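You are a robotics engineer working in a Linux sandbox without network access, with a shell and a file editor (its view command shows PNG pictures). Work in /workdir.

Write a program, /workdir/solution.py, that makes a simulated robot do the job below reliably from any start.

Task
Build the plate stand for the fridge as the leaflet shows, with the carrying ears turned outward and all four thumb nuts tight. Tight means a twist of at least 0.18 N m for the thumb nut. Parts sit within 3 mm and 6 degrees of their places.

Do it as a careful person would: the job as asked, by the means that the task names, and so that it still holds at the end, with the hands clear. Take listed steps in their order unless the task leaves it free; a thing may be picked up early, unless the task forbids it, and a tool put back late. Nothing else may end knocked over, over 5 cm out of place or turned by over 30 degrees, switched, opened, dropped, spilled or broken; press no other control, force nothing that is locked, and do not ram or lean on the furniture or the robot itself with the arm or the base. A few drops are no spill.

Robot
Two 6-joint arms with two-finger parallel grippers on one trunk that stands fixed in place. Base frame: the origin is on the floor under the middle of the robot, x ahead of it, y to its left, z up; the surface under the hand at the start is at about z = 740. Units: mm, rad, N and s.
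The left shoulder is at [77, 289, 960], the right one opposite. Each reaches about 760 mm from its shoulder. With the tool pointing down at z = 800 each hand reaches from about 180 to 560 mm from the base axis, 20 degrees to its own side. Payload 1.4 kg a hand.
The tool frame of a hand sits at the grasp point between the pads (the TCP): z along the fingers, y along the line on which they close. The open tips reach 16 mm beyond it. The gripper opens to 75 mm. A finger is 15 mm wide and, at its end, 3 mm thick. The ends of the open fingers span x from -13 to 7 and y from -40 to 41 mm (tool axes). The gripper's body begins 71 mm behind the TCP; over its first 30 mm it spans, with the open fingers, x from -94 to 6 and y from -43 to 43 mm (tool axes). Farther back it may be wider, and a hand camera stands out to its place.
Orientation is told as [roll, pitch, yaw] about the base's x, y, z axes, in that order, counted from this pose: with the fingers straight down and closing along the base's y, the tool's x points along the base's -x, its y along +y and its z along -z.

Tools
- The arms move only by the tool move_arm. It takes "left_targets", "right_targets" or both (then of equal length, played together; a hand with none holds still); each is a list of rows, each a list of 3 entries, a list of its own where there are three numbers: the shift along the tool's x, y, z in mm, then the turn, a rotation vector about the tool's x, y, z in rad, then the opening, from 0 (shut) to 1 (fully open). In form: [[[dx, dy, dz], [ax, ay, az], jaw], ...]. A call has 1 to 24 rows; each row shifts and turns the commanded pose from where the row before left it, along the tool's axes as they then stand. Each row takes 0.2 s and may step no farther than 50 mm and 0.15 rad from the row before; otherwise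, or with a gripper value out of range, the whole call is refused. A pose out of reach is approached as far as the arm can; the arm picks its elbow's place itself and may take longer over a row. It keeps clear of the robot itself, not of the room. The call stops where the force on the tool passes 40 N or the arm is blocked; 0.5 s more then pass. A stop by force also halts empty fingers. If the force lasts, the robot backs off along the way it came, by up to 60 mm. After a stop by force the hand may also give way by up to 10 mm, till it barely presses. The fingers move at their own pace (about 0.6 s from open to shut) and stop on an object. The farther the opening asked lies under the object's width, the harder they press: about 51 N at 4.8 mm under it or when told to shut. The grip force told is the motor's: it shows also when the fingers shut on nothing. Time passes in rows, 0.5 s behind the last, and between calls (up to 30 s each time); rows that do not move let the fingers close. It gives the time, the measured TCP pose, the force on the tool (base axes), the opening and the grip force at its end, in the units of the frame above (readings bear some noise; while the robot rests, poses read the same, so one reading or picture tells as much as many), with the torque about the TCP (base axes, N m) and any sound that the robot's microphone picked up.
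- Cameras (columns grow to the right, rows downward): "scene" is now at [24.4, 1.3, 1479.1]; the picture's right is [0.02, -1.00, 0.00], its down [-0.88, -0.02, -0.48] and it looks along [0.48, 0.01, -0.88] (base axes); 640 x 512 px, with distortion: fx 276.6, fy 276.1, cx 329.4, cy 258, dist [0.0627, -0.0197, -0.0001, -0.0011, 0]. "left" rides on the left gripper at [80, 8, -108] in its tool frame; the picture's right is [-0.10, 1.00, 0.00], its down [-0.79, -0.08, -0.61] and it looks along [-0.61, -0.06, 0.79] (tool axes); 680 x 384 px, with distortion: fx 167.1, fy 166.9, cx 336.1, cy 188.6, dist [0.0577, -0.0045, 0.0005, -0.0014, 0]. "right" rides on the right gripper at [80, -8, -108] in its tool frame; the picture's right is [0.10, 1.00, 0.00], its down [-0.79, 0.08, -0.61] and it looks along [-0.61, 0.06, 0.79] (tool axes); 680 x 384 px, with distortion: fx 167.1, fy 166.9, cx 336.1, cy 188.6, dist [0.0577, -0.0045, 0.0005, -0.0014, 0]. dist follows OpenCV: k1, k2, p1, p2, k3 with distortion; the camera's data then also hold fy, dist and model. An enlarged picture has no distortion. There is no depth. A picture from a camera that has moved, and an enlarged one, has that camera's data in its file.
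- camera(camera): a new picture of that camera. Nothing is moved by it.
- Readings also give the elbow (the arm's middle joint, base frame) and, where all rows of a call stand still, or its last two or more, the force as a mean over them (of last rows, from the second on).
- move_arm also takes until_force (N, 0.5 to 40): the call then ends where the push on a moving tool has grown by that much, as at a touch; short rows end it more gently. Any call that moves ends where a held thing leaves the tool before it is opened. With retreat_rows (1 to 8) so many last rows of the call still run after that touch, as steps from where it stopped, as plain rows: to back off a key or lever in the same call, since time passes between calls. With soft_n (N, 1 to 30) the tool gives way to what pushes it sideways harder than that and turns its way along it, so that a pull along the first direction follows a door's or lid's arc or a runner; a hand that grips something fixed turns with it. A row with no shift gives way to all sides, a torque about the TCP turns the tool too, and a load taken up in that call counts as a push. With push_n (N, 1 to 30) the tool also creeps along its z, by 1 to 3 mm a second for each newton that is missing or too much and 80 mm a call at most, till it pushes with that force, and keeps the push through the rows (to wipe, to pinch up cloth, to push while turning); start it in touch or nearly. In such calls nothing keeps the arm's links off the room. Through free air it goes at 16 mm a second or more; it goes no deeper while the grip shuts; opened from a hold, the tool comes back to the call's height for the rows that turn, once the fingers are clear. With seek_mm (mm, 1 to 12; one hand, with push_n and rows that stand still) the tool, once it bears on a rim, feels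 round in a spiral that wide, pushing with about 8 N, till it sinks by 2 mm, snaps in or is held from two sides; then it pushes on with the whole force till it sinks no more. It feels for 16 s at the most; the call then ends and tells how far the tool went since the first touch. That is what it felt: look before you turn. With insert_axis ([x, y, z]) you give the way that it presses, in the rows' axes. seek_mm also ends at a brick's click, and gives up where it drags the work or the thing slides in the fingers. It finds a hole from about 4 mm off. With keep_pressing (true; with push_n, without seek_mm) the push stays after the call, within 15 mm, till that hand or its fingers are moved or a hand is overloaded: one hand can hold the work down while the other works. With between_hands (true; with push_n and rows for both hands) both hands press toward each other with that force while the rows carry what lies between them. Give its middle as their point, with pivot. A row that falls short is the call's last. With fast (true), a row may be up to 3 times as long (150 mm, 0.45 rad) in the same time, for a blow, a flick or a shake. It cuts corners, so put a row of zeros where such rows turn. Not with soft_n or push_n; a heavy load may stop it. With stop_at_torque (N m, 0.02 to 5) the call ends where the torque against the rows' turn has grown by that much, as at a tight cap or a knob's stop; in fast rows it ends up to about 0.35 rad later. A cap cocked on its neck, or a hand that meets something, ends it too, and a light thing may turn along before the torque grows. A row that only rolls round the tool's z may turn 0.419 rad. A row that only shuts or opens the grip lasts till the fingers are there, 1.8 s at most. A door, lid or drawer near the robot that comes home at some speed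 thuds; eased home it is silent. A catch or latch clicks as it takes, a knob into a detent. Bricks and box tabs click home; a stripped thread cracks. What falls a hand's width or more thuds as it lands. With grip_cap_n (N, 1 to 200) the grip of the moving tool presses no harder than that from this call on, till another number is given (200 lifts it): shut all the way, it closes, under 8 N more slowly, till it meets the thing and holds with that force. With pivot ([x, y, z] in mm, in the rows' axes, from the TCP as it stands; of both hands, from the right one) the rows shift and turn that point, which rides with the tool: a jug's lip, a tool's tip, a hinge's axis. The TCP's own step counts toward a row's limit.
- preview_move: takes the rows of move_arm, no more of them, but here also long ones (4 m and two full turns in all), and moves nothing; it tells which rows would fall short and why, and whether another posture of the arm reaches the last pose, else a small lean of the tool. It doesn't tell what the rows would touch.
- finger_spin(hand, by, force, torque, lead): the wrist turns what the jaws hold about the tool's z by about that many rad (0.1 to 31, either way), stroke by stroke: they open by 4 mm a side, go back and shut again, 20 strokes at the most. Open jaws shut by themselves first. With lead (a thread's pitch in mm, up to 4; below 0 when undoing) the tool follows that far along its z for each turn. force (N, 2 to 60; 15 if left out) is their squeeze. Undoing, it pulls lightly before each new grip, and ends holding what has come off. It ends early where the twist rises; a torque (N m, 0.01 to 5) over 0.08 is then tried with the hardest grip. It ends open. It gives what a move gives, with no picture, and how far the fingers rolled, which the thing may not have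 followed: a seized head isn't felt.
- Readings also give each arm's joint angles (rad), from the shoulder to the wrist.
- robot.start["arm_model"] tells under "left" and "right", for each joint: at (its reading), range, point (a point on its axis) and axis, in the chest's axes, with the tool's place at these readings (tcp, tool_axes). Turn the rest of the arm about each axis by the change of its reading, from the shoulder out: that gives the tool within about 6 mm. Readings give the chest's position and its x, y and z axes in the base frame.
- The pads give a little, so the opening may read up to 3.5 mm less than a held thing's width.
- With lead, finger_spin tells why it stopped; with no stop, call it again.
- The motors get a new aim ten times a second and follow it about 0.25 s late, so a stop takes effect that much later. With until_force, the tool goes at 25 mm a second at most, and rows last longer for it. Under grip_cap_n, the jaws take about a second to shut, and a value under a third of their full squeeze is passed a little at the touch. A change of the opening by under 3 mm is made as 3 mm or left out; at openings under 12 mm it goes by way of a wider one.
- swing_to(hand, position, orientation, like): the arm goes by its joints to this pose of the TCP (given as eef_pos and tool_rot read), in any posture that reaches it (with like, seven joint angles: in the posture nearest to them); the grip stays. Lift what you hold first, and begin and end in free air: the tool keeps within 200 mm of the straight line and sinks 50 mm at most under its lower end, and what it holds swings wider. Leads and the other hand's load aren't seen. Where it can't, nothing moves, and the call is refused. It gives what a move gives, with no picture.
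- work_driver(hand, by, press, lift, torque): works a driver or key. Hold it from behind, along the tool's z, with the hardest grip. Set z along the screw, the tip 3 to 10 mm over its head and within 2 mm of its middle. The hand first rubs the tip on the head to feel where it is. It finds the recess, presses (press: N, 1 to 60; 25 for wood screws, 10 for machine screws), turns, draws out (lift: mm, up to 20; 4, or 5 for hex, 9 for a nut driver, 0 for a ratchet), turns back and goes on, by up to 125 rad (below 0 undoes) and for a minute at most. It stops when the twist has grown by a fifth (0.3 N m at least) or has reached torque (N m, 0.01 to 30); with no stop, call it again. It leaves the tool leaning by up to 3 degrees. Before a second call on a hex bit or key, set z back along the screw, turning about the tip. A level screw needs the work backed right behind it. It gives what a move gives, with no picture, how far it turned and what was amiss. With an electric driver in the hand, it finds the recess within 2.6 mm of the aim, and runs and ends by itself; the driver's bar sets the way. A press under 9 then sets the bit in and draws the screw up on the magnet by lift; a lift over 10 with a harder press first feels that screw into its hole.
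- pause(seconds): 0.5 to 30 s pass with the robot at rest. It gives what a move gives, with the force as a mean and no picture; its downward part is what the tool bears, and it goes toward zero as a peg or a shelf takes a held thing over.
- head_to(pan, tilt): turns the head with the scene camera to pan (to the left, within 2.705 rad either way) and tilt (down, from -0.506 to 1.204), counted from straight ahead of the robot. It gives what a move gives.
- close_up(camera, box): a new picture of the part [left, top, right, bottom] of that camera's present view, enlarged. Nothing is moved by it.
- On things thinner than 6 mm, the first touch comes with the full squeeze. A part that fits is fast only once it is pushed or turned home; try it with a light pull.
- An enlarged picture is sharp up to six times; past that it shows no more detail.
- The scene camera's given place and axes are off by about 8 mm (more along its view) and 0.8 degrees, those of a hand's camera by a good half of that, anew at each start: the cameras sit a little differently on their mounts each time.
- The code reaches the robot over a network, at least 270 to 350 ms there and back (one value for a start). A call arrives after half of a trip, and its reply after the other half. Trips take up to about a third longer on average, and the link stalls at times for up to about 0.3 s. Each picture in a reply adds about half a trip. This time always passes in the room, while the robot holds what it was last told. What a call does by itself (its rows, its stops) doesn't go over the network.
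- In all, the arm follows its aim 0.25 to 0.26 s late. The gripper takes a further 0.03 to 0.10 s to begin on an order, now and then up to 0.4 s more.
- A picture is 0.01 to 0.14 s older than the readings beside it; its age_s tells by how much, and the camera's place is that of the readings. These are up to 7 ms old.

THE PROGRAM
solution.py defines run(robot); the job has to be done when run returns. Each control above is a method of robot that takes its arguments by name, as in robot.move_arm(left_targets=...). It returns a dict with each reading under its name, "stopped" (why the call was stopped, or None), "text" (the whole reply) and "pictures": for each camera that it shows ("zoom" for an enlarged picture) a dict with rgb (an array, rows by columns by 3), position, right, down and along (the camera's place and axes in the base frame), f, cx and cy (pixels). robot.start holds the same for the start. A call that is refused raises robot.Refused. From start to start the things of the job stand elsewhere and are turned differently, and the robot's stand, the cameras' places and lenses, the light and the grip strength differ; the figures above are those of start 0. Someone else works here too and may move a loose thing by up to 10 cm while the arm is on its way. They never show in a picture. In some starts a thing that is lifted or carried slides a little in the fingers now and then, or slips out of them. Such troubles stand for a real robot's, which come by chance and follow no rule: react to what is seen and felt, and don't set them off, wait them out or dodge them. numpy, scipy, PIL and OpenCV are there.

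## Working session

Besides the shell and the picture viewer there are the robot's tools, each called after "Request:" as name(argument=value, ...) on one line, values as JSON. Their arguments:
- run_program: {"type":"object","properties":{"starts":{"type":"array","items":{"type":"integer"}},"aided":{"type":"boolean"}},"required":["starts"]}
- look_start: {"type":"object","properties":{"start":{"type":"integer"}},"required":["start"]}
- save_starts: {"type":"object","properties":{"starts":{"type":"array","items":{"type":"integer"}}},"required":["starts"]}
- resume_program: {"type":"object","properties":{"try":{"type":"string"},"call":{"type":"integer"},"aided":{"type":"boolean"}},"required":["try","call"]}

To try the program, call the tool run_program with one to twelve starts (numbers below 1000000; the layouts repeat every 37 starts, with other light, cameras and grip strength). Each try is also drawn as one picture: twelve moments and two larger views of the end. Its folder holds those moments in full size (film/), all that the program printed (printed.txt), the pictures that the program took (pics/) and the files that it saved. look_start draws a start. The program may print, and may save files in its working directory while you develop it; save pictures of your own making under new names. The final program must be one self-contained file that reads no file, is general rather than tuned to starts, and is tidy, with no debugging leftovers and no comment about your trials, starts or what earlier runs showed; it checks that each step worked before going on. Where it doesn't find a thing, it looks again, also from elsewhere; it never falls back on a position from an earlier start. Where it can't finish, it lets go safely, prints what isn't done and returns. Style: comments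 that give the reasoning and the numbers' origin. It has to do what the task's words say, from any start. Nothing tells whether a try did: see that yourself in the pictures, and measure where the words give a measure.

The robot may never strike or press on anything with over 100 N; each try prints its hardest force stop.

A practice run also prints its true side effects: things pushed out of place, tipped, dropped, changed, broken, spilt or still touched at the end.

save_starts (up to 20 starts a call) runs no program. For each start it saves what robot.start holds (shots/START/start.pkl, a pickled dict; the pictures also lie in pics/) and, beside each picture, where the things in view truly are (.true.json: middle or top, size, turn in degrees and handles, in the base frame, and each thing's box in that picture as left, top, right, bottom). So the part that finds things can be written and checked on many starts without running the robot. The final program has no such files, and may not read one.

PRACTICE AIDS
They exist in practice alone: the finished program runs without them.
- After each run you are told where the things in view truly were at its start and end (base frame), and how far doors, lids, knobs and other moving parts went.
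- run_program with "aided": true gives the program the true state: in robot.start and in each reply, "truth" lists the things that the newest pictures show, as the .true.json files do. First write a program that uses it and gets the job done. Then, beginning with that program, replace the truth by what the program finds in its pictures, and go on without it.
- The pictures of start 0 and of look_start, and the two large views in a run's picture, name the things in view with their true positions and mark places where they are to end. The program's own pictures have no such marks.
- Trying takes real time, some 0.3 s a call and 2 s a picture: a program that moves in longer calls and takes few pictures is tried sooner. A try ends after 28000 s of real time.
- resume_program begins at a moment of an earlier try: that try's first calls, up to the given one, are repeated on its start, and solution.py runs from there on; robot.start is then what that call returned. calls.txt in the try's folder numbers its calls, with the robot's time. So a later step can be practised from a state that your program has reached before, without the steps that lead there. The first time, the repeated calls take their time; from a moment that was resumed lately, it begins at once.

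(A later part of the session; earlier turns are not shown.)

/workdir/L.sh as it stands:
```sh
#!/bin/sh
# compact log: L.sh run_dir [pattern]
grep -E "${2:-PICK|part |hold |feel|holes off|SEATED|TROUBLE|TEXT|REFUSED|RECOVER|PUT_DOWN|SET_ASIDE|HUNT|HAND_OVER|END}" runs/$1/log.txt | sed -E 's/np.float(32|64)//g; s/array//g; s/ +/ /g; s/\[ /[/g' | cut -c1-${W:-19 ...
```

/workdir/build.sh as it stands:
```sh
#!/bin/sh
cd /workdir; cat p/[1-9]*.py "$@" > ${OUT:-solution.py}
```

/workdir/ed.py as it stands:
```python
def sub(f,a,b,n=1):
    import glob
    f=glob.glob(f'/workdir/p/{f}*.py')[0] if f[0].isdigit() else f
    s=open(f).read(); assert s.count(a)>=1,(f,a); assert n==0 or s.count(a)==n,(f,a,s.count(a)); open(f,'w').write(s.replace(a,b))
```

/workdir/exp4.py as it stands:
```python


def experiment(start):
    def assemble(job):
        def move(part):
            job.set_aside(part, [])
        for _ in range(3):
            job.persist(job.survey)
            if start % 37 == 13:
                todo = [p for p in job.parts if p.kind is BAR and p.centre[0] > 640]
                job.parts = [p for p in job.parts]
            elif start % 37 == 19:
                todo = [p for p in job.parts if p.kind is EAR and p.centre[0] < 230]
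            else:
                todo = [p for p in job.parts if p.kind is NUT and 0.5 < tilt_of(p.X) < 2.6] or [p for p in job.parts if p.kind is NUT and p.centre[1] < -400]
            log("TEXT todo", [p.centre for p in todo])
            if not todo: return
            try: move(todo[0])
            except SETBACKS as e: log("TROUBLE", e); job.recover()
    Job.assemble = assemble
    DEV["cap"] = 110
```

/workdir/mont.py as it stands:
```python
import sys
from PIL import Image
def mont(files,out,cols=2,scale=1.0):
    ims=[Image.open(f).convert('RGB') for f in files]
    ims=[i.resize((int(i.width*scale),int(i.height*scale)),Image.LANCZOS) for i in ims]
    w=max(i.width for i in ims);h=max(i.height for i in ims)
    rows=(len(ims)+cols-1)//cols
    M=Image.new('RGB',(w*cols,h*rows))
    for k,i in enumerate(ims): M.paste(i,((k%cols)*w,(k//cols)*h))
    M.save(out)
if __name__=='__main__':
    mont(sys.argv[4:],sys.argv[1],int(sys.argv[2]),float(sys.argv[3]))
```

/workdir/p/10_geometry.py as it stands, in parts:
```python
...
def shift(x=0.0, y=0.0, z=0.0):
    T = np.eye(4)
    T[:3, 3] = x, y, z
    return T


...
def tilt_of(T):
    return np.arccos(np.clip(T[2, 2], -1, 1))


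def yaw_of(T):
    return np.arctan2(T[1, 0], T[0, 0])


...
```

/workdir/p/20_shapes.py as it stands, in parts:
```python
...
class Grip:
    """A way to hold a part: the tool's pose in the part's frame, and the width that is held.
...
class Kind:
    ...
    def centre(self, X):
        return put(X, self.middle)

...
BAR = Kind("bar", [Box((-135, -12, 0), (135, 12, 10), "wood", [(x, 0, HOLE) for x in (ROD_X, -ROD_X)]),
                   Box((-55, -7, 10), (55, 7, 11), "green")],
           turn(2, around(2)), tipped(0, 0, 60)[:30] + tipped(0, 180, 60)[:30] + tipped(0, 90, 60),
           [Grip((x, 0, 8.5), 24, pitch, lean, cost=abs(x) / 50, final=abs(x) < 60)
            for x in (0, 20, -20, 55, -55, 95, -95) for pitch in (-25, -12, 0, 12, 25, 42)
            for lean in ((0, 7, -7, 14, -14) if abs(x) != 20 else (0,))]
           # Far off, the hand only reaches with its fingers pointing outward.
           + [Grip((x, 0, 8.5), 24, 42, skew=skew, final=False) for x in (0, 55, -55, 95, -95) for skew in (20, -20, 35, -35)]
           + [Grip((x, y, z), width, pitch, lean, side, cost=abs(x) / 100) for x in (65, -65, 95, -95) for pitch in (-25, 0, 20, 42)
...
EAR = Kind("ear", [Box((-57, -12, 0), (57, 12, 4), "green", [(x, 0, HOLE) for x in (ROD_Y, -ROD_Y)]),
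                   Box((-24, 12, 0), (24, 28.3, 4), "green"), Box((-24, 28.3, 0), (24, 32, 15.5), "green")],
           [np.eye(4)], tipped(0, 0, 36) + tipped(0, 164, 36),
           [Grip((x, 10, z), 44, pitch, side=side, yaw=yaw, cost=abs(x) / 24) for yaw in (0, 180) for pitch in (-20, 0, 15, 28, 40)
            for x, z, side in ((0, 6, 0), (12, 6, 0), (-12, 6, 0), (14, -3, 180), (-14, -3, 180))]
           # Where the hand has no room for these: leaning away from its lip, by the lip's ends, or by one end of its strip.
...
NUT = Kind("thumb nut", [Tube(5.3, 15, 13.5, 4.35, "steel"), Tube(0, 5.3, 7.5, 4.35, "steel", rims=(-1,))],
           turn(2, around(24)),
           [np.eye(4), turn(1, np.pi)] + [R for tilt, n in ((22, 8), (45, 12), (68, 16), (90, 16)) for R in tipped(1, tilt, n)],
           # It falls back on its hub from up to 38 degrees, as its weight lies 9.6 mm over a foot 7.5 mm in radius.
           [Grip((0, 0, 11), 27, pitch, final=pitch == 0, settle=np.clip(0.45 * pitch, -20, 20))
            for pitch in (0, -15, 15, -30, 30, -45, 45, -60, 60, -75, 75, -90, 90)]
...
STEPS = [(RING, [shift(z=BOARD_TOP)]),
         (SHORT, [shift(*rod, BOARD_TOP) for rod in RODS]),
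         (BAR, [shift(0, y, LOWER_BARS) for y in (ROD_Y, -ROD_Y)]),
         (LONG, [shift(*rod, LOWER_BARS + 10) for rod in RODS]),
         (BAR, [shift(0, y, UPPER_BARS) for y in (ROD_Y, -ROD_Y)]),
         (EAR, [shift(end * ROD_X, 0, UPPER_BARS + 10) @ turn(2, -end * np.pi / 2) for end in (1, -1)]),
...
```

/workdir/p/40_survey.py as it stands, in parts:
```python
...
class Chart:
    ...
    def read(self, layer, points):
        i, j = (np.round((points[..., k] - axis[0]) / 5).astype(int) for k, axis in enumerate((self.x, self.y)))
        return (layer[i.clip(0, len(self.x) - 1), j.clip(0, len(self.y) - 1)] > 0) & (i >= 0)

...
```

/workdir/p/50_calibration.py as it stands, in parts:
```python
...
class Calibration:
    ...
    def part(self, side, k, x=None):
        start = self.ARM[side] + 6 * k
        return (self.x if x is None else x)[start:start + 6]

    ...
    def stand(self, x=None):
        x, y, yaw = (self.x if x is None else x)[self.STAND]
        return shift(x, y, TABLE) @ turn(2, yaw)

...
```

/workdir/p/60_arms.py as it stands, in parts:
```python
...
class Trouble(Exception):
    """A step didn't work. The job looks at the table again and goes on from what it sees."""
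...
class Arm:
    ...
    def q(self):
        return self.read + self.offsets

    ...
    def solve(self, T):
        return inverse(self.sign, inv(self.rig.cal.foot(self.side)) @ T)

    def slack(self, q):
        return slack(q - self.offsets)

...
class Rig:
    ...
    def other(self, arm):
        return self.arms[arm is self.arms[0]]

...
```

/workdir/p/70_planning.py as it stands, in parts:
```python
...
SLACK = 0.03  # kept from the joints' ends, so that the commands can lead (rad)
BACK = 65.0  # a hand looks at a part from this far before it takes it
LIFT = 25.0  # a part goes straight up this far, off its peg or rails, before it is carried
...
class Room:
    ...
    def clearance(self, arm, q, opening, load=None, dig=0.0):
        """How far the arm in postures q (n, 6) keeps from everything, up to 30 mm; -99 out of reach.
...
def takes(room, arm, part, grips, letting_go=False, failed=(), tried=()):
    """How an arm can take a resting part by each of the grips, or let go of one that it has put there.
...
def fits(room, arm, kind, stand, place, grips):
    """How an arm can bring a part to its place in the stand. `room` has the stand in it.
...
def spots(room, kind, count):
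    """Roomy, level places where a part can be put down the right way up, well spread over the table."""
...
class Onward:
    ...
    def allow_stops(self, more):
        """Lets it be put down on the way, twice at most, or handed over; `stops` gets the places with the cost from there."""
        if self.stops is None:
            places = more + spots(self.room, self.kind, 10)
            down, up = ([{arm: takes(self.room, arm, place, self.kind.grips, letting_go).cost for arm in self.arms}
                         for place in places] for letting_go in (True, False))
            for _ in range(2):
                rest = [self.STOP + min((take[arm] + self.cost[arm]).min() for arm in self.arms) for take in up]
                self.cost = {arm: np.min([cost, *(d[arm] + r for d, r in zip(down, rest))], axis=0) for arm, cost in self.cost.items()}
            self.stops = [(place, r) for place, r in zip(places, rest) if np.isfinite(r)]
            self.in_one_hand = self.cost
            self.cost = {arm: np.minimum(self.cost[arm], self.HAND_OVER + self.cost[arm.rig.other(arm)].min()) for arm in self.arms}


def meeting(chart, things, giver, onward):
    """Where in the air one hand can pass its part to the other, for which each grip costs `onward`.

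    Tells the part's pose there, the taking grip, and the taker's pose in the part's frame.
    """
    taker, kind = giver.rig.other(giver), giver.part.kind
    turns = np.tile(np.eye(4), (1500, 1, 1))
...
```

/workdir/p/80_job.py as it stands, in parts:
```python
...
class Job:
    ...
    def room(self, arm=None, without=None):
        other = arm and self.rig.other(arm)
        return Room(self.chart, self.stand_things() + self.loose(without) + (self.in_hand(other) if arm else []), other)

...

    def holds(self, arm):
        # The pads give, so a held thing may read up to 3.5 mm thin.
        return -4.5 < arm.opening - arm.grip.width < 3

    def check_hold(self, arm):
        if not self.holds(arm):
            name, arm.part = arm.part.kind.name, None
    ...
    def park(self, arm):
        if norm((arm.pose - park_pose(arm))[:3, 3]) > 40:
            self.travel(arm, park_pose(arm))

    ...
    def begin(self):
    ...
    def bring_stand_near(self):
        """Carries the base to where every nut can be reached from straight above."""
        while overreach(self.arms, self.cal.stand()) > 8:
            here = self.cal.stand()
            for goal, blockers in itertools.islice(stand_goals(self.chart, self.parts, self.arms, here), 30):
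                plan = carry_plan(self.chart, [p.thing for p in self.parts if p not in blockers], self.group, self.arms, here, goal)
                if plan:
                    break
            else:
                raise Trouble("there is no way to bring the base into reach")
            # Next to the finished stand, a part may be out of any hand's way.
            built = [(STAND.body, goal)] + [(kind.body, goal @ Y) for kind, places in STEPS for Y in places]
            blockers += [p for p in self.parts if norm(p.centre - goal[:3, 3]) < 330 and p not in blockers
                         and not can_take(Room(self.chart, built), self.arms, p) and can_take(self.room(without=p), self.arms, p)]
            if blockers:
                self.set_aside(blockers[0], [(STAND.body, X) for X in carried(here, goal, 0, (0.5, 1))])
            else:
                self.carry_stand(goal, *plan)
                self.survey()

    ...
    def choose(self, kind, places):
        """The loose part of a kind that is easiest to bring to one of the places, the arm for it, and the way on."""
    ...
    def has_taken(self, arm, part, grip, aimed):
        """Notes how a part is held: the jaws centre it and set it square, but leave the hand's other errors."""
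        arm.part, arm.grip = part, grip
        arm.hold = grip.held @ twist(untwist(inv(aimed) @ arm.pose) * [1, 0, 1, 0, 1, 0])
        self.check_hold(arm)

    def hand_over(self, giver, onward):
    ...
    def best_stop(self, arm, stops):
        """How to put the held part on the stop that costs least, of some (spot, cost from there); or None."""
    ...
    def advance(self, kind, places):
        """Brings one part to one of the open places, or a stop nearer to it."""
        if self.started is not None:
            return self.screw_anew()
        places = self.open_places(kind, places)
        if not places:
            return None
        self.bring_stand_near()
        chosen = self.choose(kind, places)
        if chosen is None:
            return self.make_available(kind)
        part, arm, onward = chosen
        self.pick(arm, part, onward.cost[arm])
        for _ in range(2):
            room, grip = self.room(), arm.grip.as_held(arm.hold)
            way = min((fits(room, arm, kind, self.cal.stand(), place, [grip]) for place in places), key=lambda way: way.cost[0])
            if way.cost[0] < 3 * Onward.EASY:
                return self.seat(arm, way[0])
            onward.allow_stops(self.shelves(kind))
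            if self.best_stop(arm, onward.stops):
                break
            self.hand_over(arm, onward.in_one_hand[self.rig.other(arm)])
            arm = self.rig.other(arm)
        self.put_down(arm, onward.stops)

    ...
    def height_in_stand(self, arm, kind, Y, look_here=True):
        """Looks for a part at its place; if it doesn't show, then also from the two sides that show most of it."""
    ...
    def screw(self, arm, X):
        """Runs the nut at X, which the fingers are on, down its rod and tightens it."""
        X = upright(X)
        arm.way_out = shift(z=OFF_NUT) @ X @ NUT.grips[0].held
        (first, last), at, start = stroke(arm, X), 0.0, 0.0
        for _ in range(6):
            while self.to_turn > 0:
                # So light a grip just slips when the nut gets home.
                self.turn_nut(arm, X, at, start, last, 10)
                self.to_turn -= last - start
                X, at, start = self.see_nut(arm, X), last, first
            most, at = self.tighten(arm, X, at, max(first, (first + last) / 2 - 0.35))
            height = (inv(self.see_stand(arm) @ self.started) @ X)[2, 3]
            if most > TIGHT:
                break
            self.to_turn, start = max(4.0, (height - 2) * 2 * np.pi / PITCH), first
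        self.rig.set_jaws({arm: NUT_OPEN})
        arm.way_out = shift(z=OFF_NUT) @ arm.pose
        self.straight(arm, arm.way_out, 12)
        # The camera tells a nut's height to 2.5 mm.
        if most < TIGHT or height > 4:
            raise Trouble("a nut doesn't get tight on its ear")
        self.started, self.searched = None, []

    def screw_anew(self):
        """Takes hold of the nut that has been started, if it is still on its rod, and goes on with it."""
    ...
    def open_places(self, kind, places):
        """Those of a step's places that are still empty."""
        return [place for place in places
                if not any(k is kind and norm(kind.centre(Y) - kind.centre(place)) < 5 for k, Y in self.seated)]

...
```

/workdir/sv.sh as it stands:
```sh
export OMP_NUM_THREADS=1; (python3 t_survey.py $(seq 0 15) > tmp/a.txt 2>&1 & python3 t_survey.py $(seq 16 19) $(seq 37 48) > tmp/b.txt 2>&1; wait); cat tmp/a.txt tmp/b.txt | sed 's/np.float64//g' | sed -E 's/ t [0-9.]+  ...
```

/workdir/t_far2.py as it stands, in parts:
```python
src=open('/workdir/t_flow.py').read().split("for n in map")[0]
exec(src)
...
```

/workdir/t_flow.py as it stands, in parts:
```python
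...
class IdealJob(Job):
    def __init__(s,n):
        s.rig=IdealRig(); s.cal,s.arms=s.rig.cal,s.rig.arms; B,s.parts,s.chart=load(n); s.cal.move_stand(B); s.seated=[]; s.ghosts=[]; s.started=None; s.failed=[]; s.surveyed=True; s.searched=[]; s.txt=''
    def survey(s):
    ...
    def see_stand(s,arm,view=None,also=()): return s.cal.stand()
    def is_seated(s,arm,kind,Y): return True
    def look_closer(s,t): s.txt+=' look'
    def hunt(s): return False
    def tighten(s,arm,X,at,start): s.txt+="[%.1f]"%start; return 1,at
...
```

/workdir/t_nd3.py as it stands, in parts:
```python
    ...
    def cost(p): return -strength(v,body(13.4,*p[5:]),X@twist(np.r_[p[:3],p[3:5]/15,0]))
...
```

View /tmp/m.png

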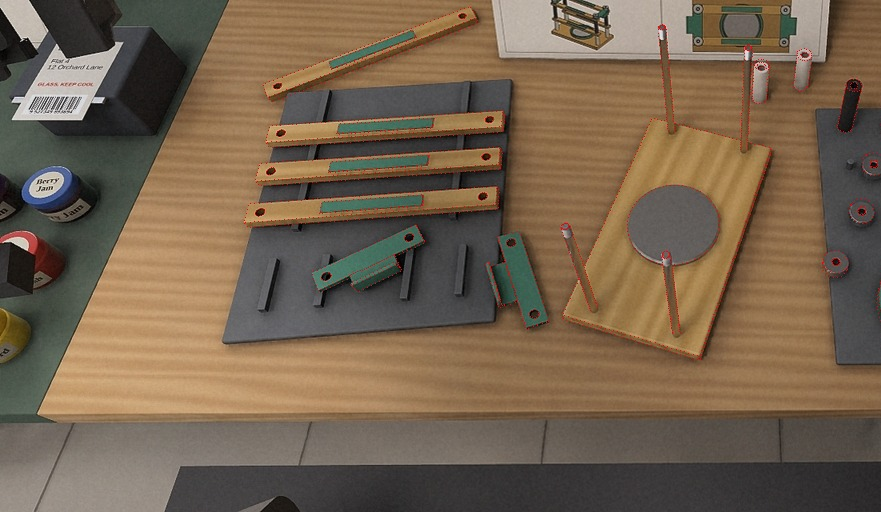

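```bash
cd /workdir; export OMP_NUM_THREADS=1; python3 - <<'EOF'
exec(open('ed.py').read())
sub('20','''           + [Grip((x, 0, 8.5), 24, 42, skew=skew, final=False) for x in (0, 55, -55, 95, -95) for skew in (20, -20, 35, -35)]''',
'''           + [Grip((x, 0, 8.5), 24, 42, lean, skew=skew, final=False) for x in (0, 55, -55, 105, -105)
              for skew in (20, -20, 35, -35, 45, -45) for lean in (0, -10 * np.sign(skew))]''')
s=open('t_flow.py').read()
s=s.replace("def is_seated(s,arm,kind,Y): return True","def height_in_stand(s,*a,**k): return 0").replace("look_closer(s,t)","look_closer(s,k,t)").replace("def hunt(s)","def hunt(s,k)").replace("s.ghosts=[];","s.ghosts=[]; s.homes={};")
open('t_flow.py','w').write(s)
EOF
cat > t_far3.py <<'EOF'
src=open('/workdir/t_flow.py').read().split("for n in map")[0]
exec(src)
j=IdealJob(13); arm=j.arms[0]; p=[p for p in j.parts if p.kind is BAR and p.centre[0]>680][0]
G=[(x,sk,le) for x in (0,30,-30,55,-55,80,-80,105,-105,120,-120) for sk in (20,-20,35,-35,45,-45) for le in (0,10,-10,14,-14)]
for pitch in (35,42):
  gr=[Grip((x,0,8.5),24,pitch,le,skew=sk) for x,sk,le in G]
  c=takes(j.room(without=p),arm,p,gr).cost; print(pitch,[(g,round(x,1)) for g,x in zip(G,c) if np.isfinite(x)], {round(g.span) for g in gr})
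  T=(p.X@BAR.same)[:,None]@np.array([g.pose for g in gr]); q=arm.solve(T); s=arm.slack(q).max(0); print(' reach',[g for g,x in zip(G,s) if x>SLACK])
  for k in np.flatnonzero(s>SLACK)[:12]:
      i=arm.slack(q[:,k]).argmax(); print('  ',G[k],j.room(without=p).clearance(arm,q[i,k][None],gr[k].span+14,dig=9), arm.slack(arm.solve(shift(z=LIFT)@T[i,k])),arm.slack(arm.solve(T[i,k]@shift(z=-BACK))))
EOF
python3 t_far3.py | sed 's/np.float64//g'
```

```text
35 [] {33, 43, 54}
 reach [(-80, 45, 14), (-105, 35, 14), (-105, 45, 14), (-120, 35, 14), (-120, 45, 14)]
   (-80, 45, 14) [-1.56] 0.04531211444725469 0.2801615615519233
   (-105, 35, 14) [-8.35] 0.02100726470819081 0.2467919022592323
   (-105, 45, 14) [-9.62] 0.07924417092036073 0.2927709042788529
   (-120, 35, 14) [-8.39] 0.03223928867893877 0.24794751958197442
   (-120, 45, 14) [-9.65] 0.09225977646759281 0.2973725254046484
42 [((-30, 45, 10), (24.1)), ((-55, 35, 10), (19.9)), ((-55, 45, 10), (24.4)), ((-80, 35, 10), (21.1)), ((-80, 45, 10), (24.0))] {33, 43, 54}
 reach [(0, 35, 14), (0, 45, 10), (0, 45, 14), (-30, 35, 14), (-30, 45, 10), (-30, 45, 14), (-55, 35, 10), (-55, 35, 14), (-55, 45, 10), (-55, 45, 14), (80, -45, -14), (-80, 35, 10), (-80, 35, 14), (-80, 45, 10), (-80, 45, 14), (105, -45, -14), (-105, 35, 10), (-105, 35, 14), (-105, 45, 10), (-105, 45, 14), (120, -45, -10), (120, -45, -14), (-120, 35, 10), (-120, 35, 14), (-120, 45, 10), (-120, 45, 14)]
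   (0, 35, 14) [-6.53] 0.053357498810465254 0.30072912773853266
   (0, 45, 10) [-5.55] 0.02717249792454024 0.29711246959975224
   (0, 45, 14) [-6.08] 0.10018415076472853 0.33927071774799344
   (-30, 35, 14) [-3.] 0.1108867720961339 0.32263849243293086
   (-30, 45, 10) [0.81] 0.09648678516082843 0.3230693992181086
   (-30, 45, 14) [-1.57] 0.15642462222730424 0.36663403621220825
   (-55, 35, 10) [1.66] 0.04652681512265677 0.2691305349860167
   (-55, 35, 14) [-0.37] 0.14085013741375085 0.3342037723330188
   (-55, 45, 10) [0.51] 0.13175800897998907 0.3378803363651085
   (-55, 45, 14) [-1.63] 0.1884264606467474 0.3830873861386288
   (80, -45, -14) [-9.81] 0.04839447478360637 0.24391732550365564
   (-80, 35, 10) [1.6] 0.06975767391900922 0.2727660820960355
```

```bash
cd /workdir; export OMP_NUM_THREADS=1; python3 - <<'EOF'
exec(open('ed.py').read())
sub('20','''for x in (0, 55, -55, 105, -105)
              for skew in (20, -20, 35, -35, 45, -45) for lean in (0, -10 * np.sign(skew))]''',
'''for x in (0, 55, -55, 85, -85)
              for skew in (20, -20, 35, -35, 45, -45) for lean in (0, 9 * np.sign(skew))]''')
sub('80','''    def holds(self, arm):
        # The pads give, so a held thing may read up to 3.5 mm thin.
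        return -4.5 < arm.opening - arm.grip.width < 3

    def check_hold(self, arm):
        if not self.holds(arm):''','''    def holds(self, arm, askew=0.0):
        # The pads give, so a held thing may read up to 3.5 mm thin.
        return -4.5 < arm.opening - arm.grip.width < 3 + askew

    def check_hold(self, arm, askew=0.0):
        if not self.holds(arm, askew):''')
sub('80','''[1, 0, 1, 0, 1, 0])
        self.check_hold(arm)''','''[1, 0, 1, 0, 1, 0])
        # One that is taken askew may not be free to turn till it is lifted.
        self.check_hold(arm, grip.span - grip.width)''')
EOF
(python3 t_flow.py 13 19 14 2 > /tmp/f1.txt 2>&1 &  python3 t_flow.py 0 5 7 12 > /tmp/f2.txt 2>&1; wait); cat /tmp/f1.txt /tmp/f2.txt | cut -c1-700
```

```text
13 t133 rows4952  vp44 vp33 riR14 shR25v12 shR24v12 shR50v36 shL60 baL0x0 baL11x20 loR15 loR14 loR40 loR40 baL24x0 baL42lx-84>(460,40,740) baL12x0 eaL0 eaL40 HO !!the ear can't be passed from hand to hand [] thR0[1.2] thR0[1.0] thR45>(285,38,915) thL0[0.8] thL29>(480,200,740) thL0[1.1]
19 t122 rows5310  vp23 vp28 riL0 shR24v12 shL25v12 shR25v12 shR49v36 baL0x0 baL0x0 loR14 loR14 loR49 loL27 baL0x0 baL11x0 eaL14 eaL0>(480,60,740) eaR27 thL0[0.9] thR0[1.2] thR45>(480,40,740) thL0[1.1] thR29>(300,-140,748) thR0[1.0]
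14 t125 rows5162  vp35 vp38 riR0 shR25v12 shR25v12 shR60 shR60v12 baL11x20 baL24x54 loR15 loR14 loR24 loR27 baL11x0 baL25x0 eaL0 eaR0 thR29>(480,-180,740) thR0[0.6] thR0[1.1] thR29>(480,0,740) thL0[1.1] thR45>(460,60,740) thL0[1.1]
2 t91 rows5219  vp41 vp29 riL0 shR25v12 shR59 shR50v36 look loR0>(340,-160,748) shR59v12 baL0x0 baL0x0 loR14 loR14 loL40 loL50 baL0x0 baL11lx0 eaL0 eaL19l thR0[1.2] thR0[1.0] thR45>(460,0,740) thL0[0.2] thR45>(460,0,740) thL0[1.1]
0 t135 rows5108  vp38 vp38 riR0 shR24v12 shR25v12 shR49v36 shR75v48 baL11x19 baL11x19 loR14 loR15 loR27 loR27 baL11x0 baL42lx0 eaL14 eaL14>(500,280,748) eaL40 thR0[-0.9] thR0[1.2] thR29>(460,0,740) thL0[1.2] thR59>(460,0,740) thL0[1.2]
5 t126 rows5107  vp35 vp37 riR0 shR25v12 shR24v12 shR24v12 shR50v36 baL11x19 baL11x19 loR15 loR15 loR27 loR27 baL11x0 baL11lx0 eaL14 eaL39>(500,-100,740) eaR0 thR0[1.0] thR0[1.2] thR14>(480,0,740) thL0[1.2] thR14>(480,0,740) thL0[1.0]
7 t134 rows5393  vp30 vp40 riR0 shR24v12 shR25v12 shR27v60 look loR15>(260,120,740) shR50v36 baL25x55 baL25x0>(500,-40,740) baR0x0 loR14 loR15 loR28 loR15 baL25x0 baL25lx0 eaL14 eaR20 thR0[1.2] thR0[1.2] thR45>(400,-300,748) thR0[1.0] thR59>(316,-93,915) thR0>(260,120,740) thL0[1.2]
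12 t103 rows5372  vp41 vp34 eaL0>(480,180,740) riR0 shR25v12 shR24v12 shL59 shR59 baL0x0 baL11x20 loR14 loR14 loR27 loR40 baL11x0 baL180lx-65 HO(426,-80,1089) eaL0 eaL27 thR0[1.2] thR0[1.1] thR14>(480,0,740) thL0[0.7] thR45>(480,0,740) thL0[1.2]
```

```bash
cd /workdir; export OMP_NUM_THREADS=1; cat > t_h13.py <<'EOF'
src=open('/workdir/t_flow.py').read().split("for n in map")[0]
exec(src)
j=IdealJob(13); j.begin()
for a in j.arms: j.park(a)
j.seated=[(k,Y) for k,pl in STEPS[:5] for Y in pl]; j.parts=[p for p in j.parts if p.kind in (EAR,NUT)]
j.advance(*STEPS[5]); print(j.txt)
places=j.open_places(*STEPS[5]); part,arm,on=j.choose(EAR,places); print(part.centre,np.degrees(yaw_of(part.X)),np.degrees(tilt_of(part.X)),arm.side,j.cal.stand()[:2,3],np.degrees(yaw_of(j.cal.stand())))
t=takes(j.room(without=part),arm,part,EAR.grips).cost
print([(k,round(t[k],1),round(on.cost[arm][k],1),round(on.in_one_hand[arm][k],1)) for k in np.flatnonzero(np.isfinite(t))])
print([(p.centre[:2].round(),round(np.degrees(yaw_of(p.X))),round(r,1)) for p,r in on.stops])
for a in j.arms: print(a.side,{k:round(c,1) for k,c in enumerate(fits(j.room(),a,EAR,j.cal.stand(),places[0],EAR.grips).cost) if np.isfinite(c)})
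print([(p.centre[:2].round(),round(np.degrees(yaw_of(p.X)))) for p in spots(j.room(without=part),EAR,10)])
EOF
python3 t_h13.py | sed 's/np.float64//g; s/array//g'
```

```text
 eaL0
[379.34 223.89 753.6 ] 22.21822261784871 6.157981339067514 left [330.  40.] 92.0
[(np.int64(59), (7.7), (4.3), (4.3)), (np.int64(82), (2.0), (9.0), (inf)), (np.int64(83), (3.9), (9.0), (inf)), (np.int64(84), (9.2), (9.0), (inf)), (np.int64(85), (7.8), (9.0), (inf)), (np.int64(86), (6.0), (9.0), (inf))]
[(([510.,  -0.]), -90, (4.1)), (([510., 100.]), 90, (4.1)), (([ 330., -240.]), -90, (3.4)), (([540., -70.]), 180, (4.2)), (([545., 191.]), -150, (4.1)), (([290., 300.]), 90, (4.4)), (([ 460., -310.]), 180, (3.4)), (([485., 369.]), -30, (5.0)), (([ 375., -391.]), 30, (4.7)), (([270., 400.]), -90, (4.1))]
left {0: (1.1), 1: (0.7), 2: (1.4), 40: (0.0), 41: (0.0), 42: (0.1), 45: (0.0), 46: (0.0), 47: (0.0), 64: (0.7), 65: (0.7), 66: (0.7), 67: (1.1), 68: (1.1), 69: (1.1), 70: (2.4), 71: (2.4), 72: (2.4)}
right {30: (0.5), 31: (0.3), 32: (0.7), 35: (0.0), 36: (0.0), 37: (0.0), 40: (0.0), 41: (0.0), 42: (0.0), 45: (0.0), 46: (0.0), 47: (0.0), 54: (0.6), 55: (0.6), 56: (0.0), 57: (0.0), 58: (0.3), 59: (0.3), 60: (0.3), 76: (0.7), 77: (0.7), 78: (0.7), 79: (0.4), 80: (0.4), 81: (0.4), 82: (0.0), 83: (0.0), 84: (0.0), 85: (0.0), 86: (0.0), 87: (0.0)}
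[(([510.,  -0.]), -90), (([510., 100.]), 90), (([ 330., -240.]), -90), (([540., -70.]), 180), (([545., 191.]), -150), (([290., 300.]), 90), (([ 460., -310.]), 180), (([485., 369.]), -30), (([ 375., -391.]), 30), (([270., 400.]), -90)]
```

```bash
cd /workdir; export OMP_NUM_THREADS=1; python3 - <<'EOF'
exec(open('ed.py').read())
sub('70','''            self.cost = {arm: np.minimum(self.cost[arm], self.HAND_OVER + self.cost[arm.rig.other(arm)].min()) for arm in self.arms}
''','''            self.cost = {arm: np.minimum(self.cost[arm], self.HAND_OVER + self.cost[arm.rig.other(arm)].min()) for arm in self.arms}

    def add_stops(self, holder, grip):
        """Looks among many more spots for a few on which a hand can put the part down as it holds it."""
        places = (place for place in spots(self.room, self.kind, 80) if np.isfinite(takes(self.room, holder, place, [grip], True).cost[0]))
        for place in itertools.islice(places, 4):
            rest = min((takes(self.room, arm, place, self.kind.grips).cost + self.in_one_hand[arm]).min() for arm in self.arms)
            self.stops.append((place, self.STOP + rest))
''')
sub('80','''            if self.best_stop(arm, onward.stops):
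                break
''','''            if not self.best_stop(arm, onward.stops):
                onward.add_stops(arm, grip)
            if self.best_stop(arm, onward.stops):
                break
''')
sub('80','''            else:
                raise Trouble("there is no way to bring the base into reach")
''','''            else:
                # With fewer parts about, there may be a way later on.
                return
''')
EOF
cat >> t_h13.py <<'EOF'
t0=time.time(); j.advance(*STEPS[5]); j.advance(*STEPS[5]); print(j.txt,time.time()-t0)
EOF
python3 t_h13.py | tail -1; grep -n "bring_stand_near" p/*
```

```text
 eaL0 eaL40>(540,380,748) eaL27 13.241700172424316
p/80_job.py:245:    def bring_stand_near(self):
p/80_job.py:460:        self.bring_stand_near()
```

```bash
cd /workdir; python3 - <<'EOF'
exec(open('ed.py').read())
sub('80','''        self.started, self.searched = None, []
''','''        self.started, self.searched = None, []
        print(f"A thumb nut is tight, with a twist of {most:.2f} N m or more.")
''')
EOF
sed -i 's/for _ in range(3):/for _ in range(2):/; s/= 110/= 80/' exp4.py; ./build.sh devrun.py exp4.py
```

```text
(no output)
```

Request:
run_program(starts=[13,56,14], aided=true)

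```text
start 13: the program ran to its end; ended at 141 s after 44 calls; force stops 0; side effects: none; picture: runs/023_start13/film.png
truly, at the start (base frame, mm): plate stand base middle [441.0, 54.0, 836.0], turned 162.0 degrees; plate ring middle [347.0, -223.0, 755.0], turned -2.0 degrees; plate bar middle [464.0, 387.0, 762.0], turned -85.0 degrees; plate bar middle [518.0, 391.0, 762.0], turned -85.0 degrees; plate bar middle [572.0, 396.0, 762.0], turned -85.0 degrees; plate bar middle [707.0, 449.0, 746.0], turned 120.0 degrees; carrying ear middle [393.0, 373.0, 764.0], turned -59.0 degrees; carrying ear middle [378.0, 223.0, 753.0], turned -157.0 degrees; short sleeve middle [656.0, -100.0, 769.0], turned -170.0 degrees; long sleeve middle [585.0, -149.0, 787.0], turned -90.0 degrees; short sleeve middle [636.0, -46.0, 769.0], turned 96.0 degrees; long sleeve middle [585.0, -203.0, 787.0], turned -90.0 degrees; short sleeve middle [544.0, -257.0, 777.0], turned -62.0 degrees; long sleeve middle [585.0, -257.0, 787.0], turned -90.0 degrees; short sleeve middle [525.0, -311.0, 777.0], turned -90.0 degrees; long sleeve middle [585.0, -311.0, 787.0], turned -90.0 degrees
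truly, at the end (base frame, mm): plate stand base middle [441.0, 54.0, 836.0], turned 162.0 degrees; plate ring middle [347.0, -223.0, 755.0], turned -2.0 degrees; plate bar middle [464.0, 387.0, 762.0], turned -85.0 degrees; plate bar middle [518.0, 391.0, 762.0], turned -85.0 degrees; plate bar middle [572.0, 396.0, 762.0], turned -85.0 degrees; plate bar middle [707.0, 449.0, 746.0], turned 120.0 degrees; carrying ear middle [393.0, 373.0, 764.0], turned -59.0 degrees; carrying ear middle [378.0, 223.0, 753.0], turned -157.0 degrees; short sleeve middle [656.0, -100.0, 769.0], turned -170.0 degrees; long sleeve middle [585.0, -149.0, 787.0], turned -90.0 degrees; short sleeve middle [636.0, -46.0, 769.0], turned 96.0 degrees; long sleeve middle [585.0, -203.0, 787.0], turned -90.0 degrees; short sleeve middle [544.0, -257.0, 777.0], turned -62.0 degrees; long sleeve middle [585.0, -257.0, 787.0], turned -90.0 degrees; short sleeve middle [525.0, -311.0, 777.0], turned -90.0 degrees; long sleeve middle [585.0, -311.0, 787.0], turned -90.0 degrees
The plate stand is built, and its four thumb nuts are tight.

start 56: the program ran to its end; ended at 133 s after 50 calls; force stops 0; side effects: none; picture: runs/023_start56/film.png
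truly, at the start (base frame, mm): plate stand base middle [324.0, 112.0, 836.0], turned 3.0 degrees; plate ring middle [255.0, -200.0, 755.0], turned -90.0 degrees; plate bar middle [320.0, 445.0, 762.0], turned -93.0 degrees; plate bar middle [374.0, 442.0, 762.0], turned -93.0 degrees; plate bar middle [480.0, 507.0, 761.0], turned 79.0 degrees; plate bar middle [555.0, 463.0, 746.0], turned 88.0 degrees; carrying ear middle [238.0, 522.0, 764.0], turned -93.0 degrees; carrying ear middle [210.0, 304.0, 754.0], turned 2.0 degrees; short sleeve middle [453.0, -84.0, 777.0], turned 85.0 degrees; long sleeve middle [485.0, -99.0, 787.0], turned -90.0 degrees; short sleeve middle [426.0, 3.0, 769.0], turned -62.0 degrees; long sleeve middle [485.0, -153.0, 787.0], turned -90.0 degrees; short sleeve middle [563.0, -218.0, 769.0], turned -104.0 degrees; long sleeve middle [485.0, -207.0, 787.0], turned -90.0 degrees; short sleeve middle [425.0, -261.0, 777.0], turned -90.0 degrees; long sleeve middle [485.0, -261.0, 787.0], turned -90.0 degrees
truly, at the end (base frame, mm): plate stand base middle [324.0, 112.0, 836.0], turned 3.0 degrees; plate ring middle [255.0, -200.0, 755.0], turned -90.0 degrees; plate bar middle [320.0, 445.0, 762.0], turned -93.0 degrees; plate bar middle [374.0, 442.0, 762.0], turned -93.0 degrees; plate bar middle [480.0, 507.0, 761.0], turned 79.0 degrees; plate bar middle [555.0, 463.0, 746.0], turned 88.0 degrees; carrying ear middle [238.0, 522.0, 764.0], turned -93.0 degrees; carrying ear middle [310.0, -14.0, 748.0], turned 0.0 degrees; short sleeve middle [453.0, -84.0, 777.0], turned 85.0 degrees; long sleeve middle [485.0, -99.0, 787.0], turned -90.0 degrees; short sleeve middle [426.0, 3.0, 769.0], turned -62.0 degrees; long sleeve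 middle [485.0, -153.0, 787.0], turned -90.0 degrees; short sleeve middle [563.0, -218.0, 769.0], turned -104.0 degrees; long sleeve middle [485.0, -207.0, 787.0], turned -90.0 degrees; short sleeve middle [425.0, -261.0, 777.0], turned -90.0 degrees; long sleeve middle [485.0, -261.0, 787.0], turned -90.0 degrees
The plate stand is built, and its four thumb nuts are tight.

start 14: the program ran to its end; ended at 128 s after 44 calls; force stops 0; side effects: none; picture: runs/023_start14/film.png
truly, at the start (base frame, mm): plate stand base middle [411.0, -61.0, 836.0], turned -157.0 degrees; plate ring middle [257.0, -352.0, 755.0], turned -90.0 degrees; plate bar middle [324.0, 280.0, 762.0], turned -83.0 degrees; plate bar middle [378.0, 287.0, 762.0], turned -83.0 degrees; plate bar middle [431.0, 293.0, 762.0], turned -83.0 degrees; plate bar middle [485.0, 300.0, 762.0], turned -83.0 degrees; carrying ear middle [235.0, 308.0, 764.0], turned 167.0 degrees; carrying ear middle [229.0, 139.0, 758.0], turned 53.0 degrees; short sleeve middle [581.0, -281.0, 769.0], turned -109.0 degrees; long sleeve middle [486.0, -250.0, 787.0], turned -90.0 degrees; short sleeve middle [442.0, -187.0, 748.0], turned -179.0 degrees; long sleeve middle [486.0, -304.0, 787.0], turned -90.0 degrees; short sleeve middle [440.0, -340.0, 777.0], turned 111.0 degrees; long sleeve middle [487.0, -358.0, 787.0], turned -90.0 degrees; short sleeve middle [654.0, -386.0, 769.0], turned 16.0 degrees; long sleeve middle [487.0, -412.0, 787.0], turned -90.0 degrees
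truly, at the end (base frame, mm): plate stand base middle [411.0, -61.0, 836.0], turned -157.0 degrees; plate ring middle [257.0, -352.0, 755.0], turned -90.0 degrees; plate bar middle [324.0, 280.0, 762.0], turned -83.0 degrees; plate bar middle [378.0, 287.0, 762.0], turned -83.0 degrees; plate bar middle [431.0, 293.0, 762.0], turned -83.0 degrees; plate bar middle [485.0, 300.0, 762.0], turned -83.0 degrees; carrying ear middle [235.0, 308.0, 764.0], turned 167.0 degrees; carrying ear middle [229.0, 139.0, 758.0], turned 53.0 degrees; short sleeve middle [581.0, -281.0, 769.0], turned -109.0 degrees; long sleeve middle [486.0, -250.0, 787.0], turned -90.0 degrees; short sleeve middle [442.0, -187.0, 748.0], turned -179.0 degrees; long sleeve middle [486.0, -304.0, 787.0], turned -90.0 degrees; short sleeve middle [440.0, -340.0, 777.0], turned 111.0 degrees; long sleeve middle [487.0, -358.0, 787.0], turned -90.0 degrees; short sleeve middle [654.0, -386.0, 769.0], turned 16.0 degrees; long sleeve middle [487.0, -412.0, 787.0], turned -90.0 degrees
The plate stand is built, and its four thumb nuts are tight.
```

```bash
cd /workdir; for s in 13 56 14; do echo "== $s"; W=170 ./L.sh 023_start$s | tail -n 22; done
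```

```text
== 13
[29 t73] TEXT todo [([700.8 , 451.9 , 745.28])]
[29 t73] SET_ASIDE
[29 t73] PICK left bar [700.8 451.9 745.28]
[31 t94] part bar [703.17 459.08 741.77] moved [2.37 7.18 -3.51] tilt 178 0.67 err [-3.83 10.08 -4.23] tilt 0 dyaw 1.4
[31 t94] TROUBLE in pick the bar can't be taken as it lies [0.62 0.53 0.67 0.19 0.29]
[31 t94] TROUBLE the bar can't be taken as it lies
[31 t94] RECOVER
[38 t100] TEXT todo [([703.17, 459.08, 741.77])]
[38 t100] SET_ASIDE
[38 t100] PICK left bar [703.17 459.08 741.77]
[38 t100] TROUBLE in pick the bar can't be taken as it lies [0.25 0.41 0.53 0. 0. 0. ]
[38 t100] TROUBLE the bar can't be taken as it lies
[38 t100] RECOVER
[44 t100] END cpu 84 27 pics
== 56
[29 t70] TEXT todo [([218.3, 305. , 758.1])]
[29 t70] SET_ASIDE
[29 t70] PICK left ear [218.3 305. 758.1]
[31 t89] part ear [218.19 306.25 756.75] moved [-0.12 1.25 -1.35] tilt 7 0.71 err [8.19 2.25 2.75] tilt 14 dyaw 0.3
[36 t98] hold left 23.1 good 0.32 n 111 vs grip [3.39 -0.07 0.78 0.03 0.19 -0.05] err [10.93 1.73 2.2 ] tilt 15 dyaw 0.6
[36 t98] PUT_DOWN
[38 t105] hold left 23.1 good 0.95 n 112 vs grip [3.01 0.17 -2.2 0.03 2.58 0.12] err [11.26 -0.89 6.54] tilt 9 dyaw 0.1
[47 t120] TEXT todo []
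[50 t120] END cpu 55 23 pics
== 14
[29 t70] TEXT todo [([229.63, -464.37, 761.43])]
[29 t70] SET_ASIDE
[29 t70] PICK right thumb nut [229.63 -464.37 761.43]
[31 t89] part thumb nut [229.28 -462.8 757.65] moved [-0.36 1.56 -3.78] tilt 88 0.61 
[31 t89] TROUBLE in pick the thumb nut can't be taken as it lies [0.43 0.61 0.34 0.35 0.33]
[31 t89] TROUBLE the thumb nut can't be taken as it lies
[31 t89] RECOVER
[38 t96] TEXT todo [([229.28, -462.8 , 757.65]), ([330.21, -462.93, 758.29])]
[38 t96] SET_ASIDE
[38 t96] PICK left thumb nut [229.28 -462.8 757.65]
[38 t96] TROUBLE in pick the thumb nut can't be taken as it lies [0.34 0.51 0.52 0.34 0.55 0.57]
[38 t96] TROUBLE the thumb nut can't be taken as it lies
[38 t96] RECOVER
[44 t96] END cpu 68 27 pics
```

```bash
cd /workdir; python3 mont.py /tmp/m.png 2 0.9 runs/023_start13/ov/0031_part.jpg runs/023_start14/ov/0031_part.jpg runs/023_start56/ov/0036_hold.jpg runs/023_start56/ov/0038_hold.jpg; grep -h "survey" runs/023_start14/log.txt | sed -n 2,3p | grep -o "('th[^)]*)" | tr '\n' ' '
```

```text
('th', 205, -256, 755, 2, 0.68) ('th', 229, -464, 761, 90, 0.59) ('th', 329, -460, 756, 13, 0.53) ('th', 435, -443, 757, 22, 0.37) ('th', 229, -462, 757, 88, 0.59) ('th', 206, -257, 757, 24, 0.6) ('th', 328, -461, 755, 5, 0.52) ('th', 435, -443, 757, 22, 0.35) 
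```

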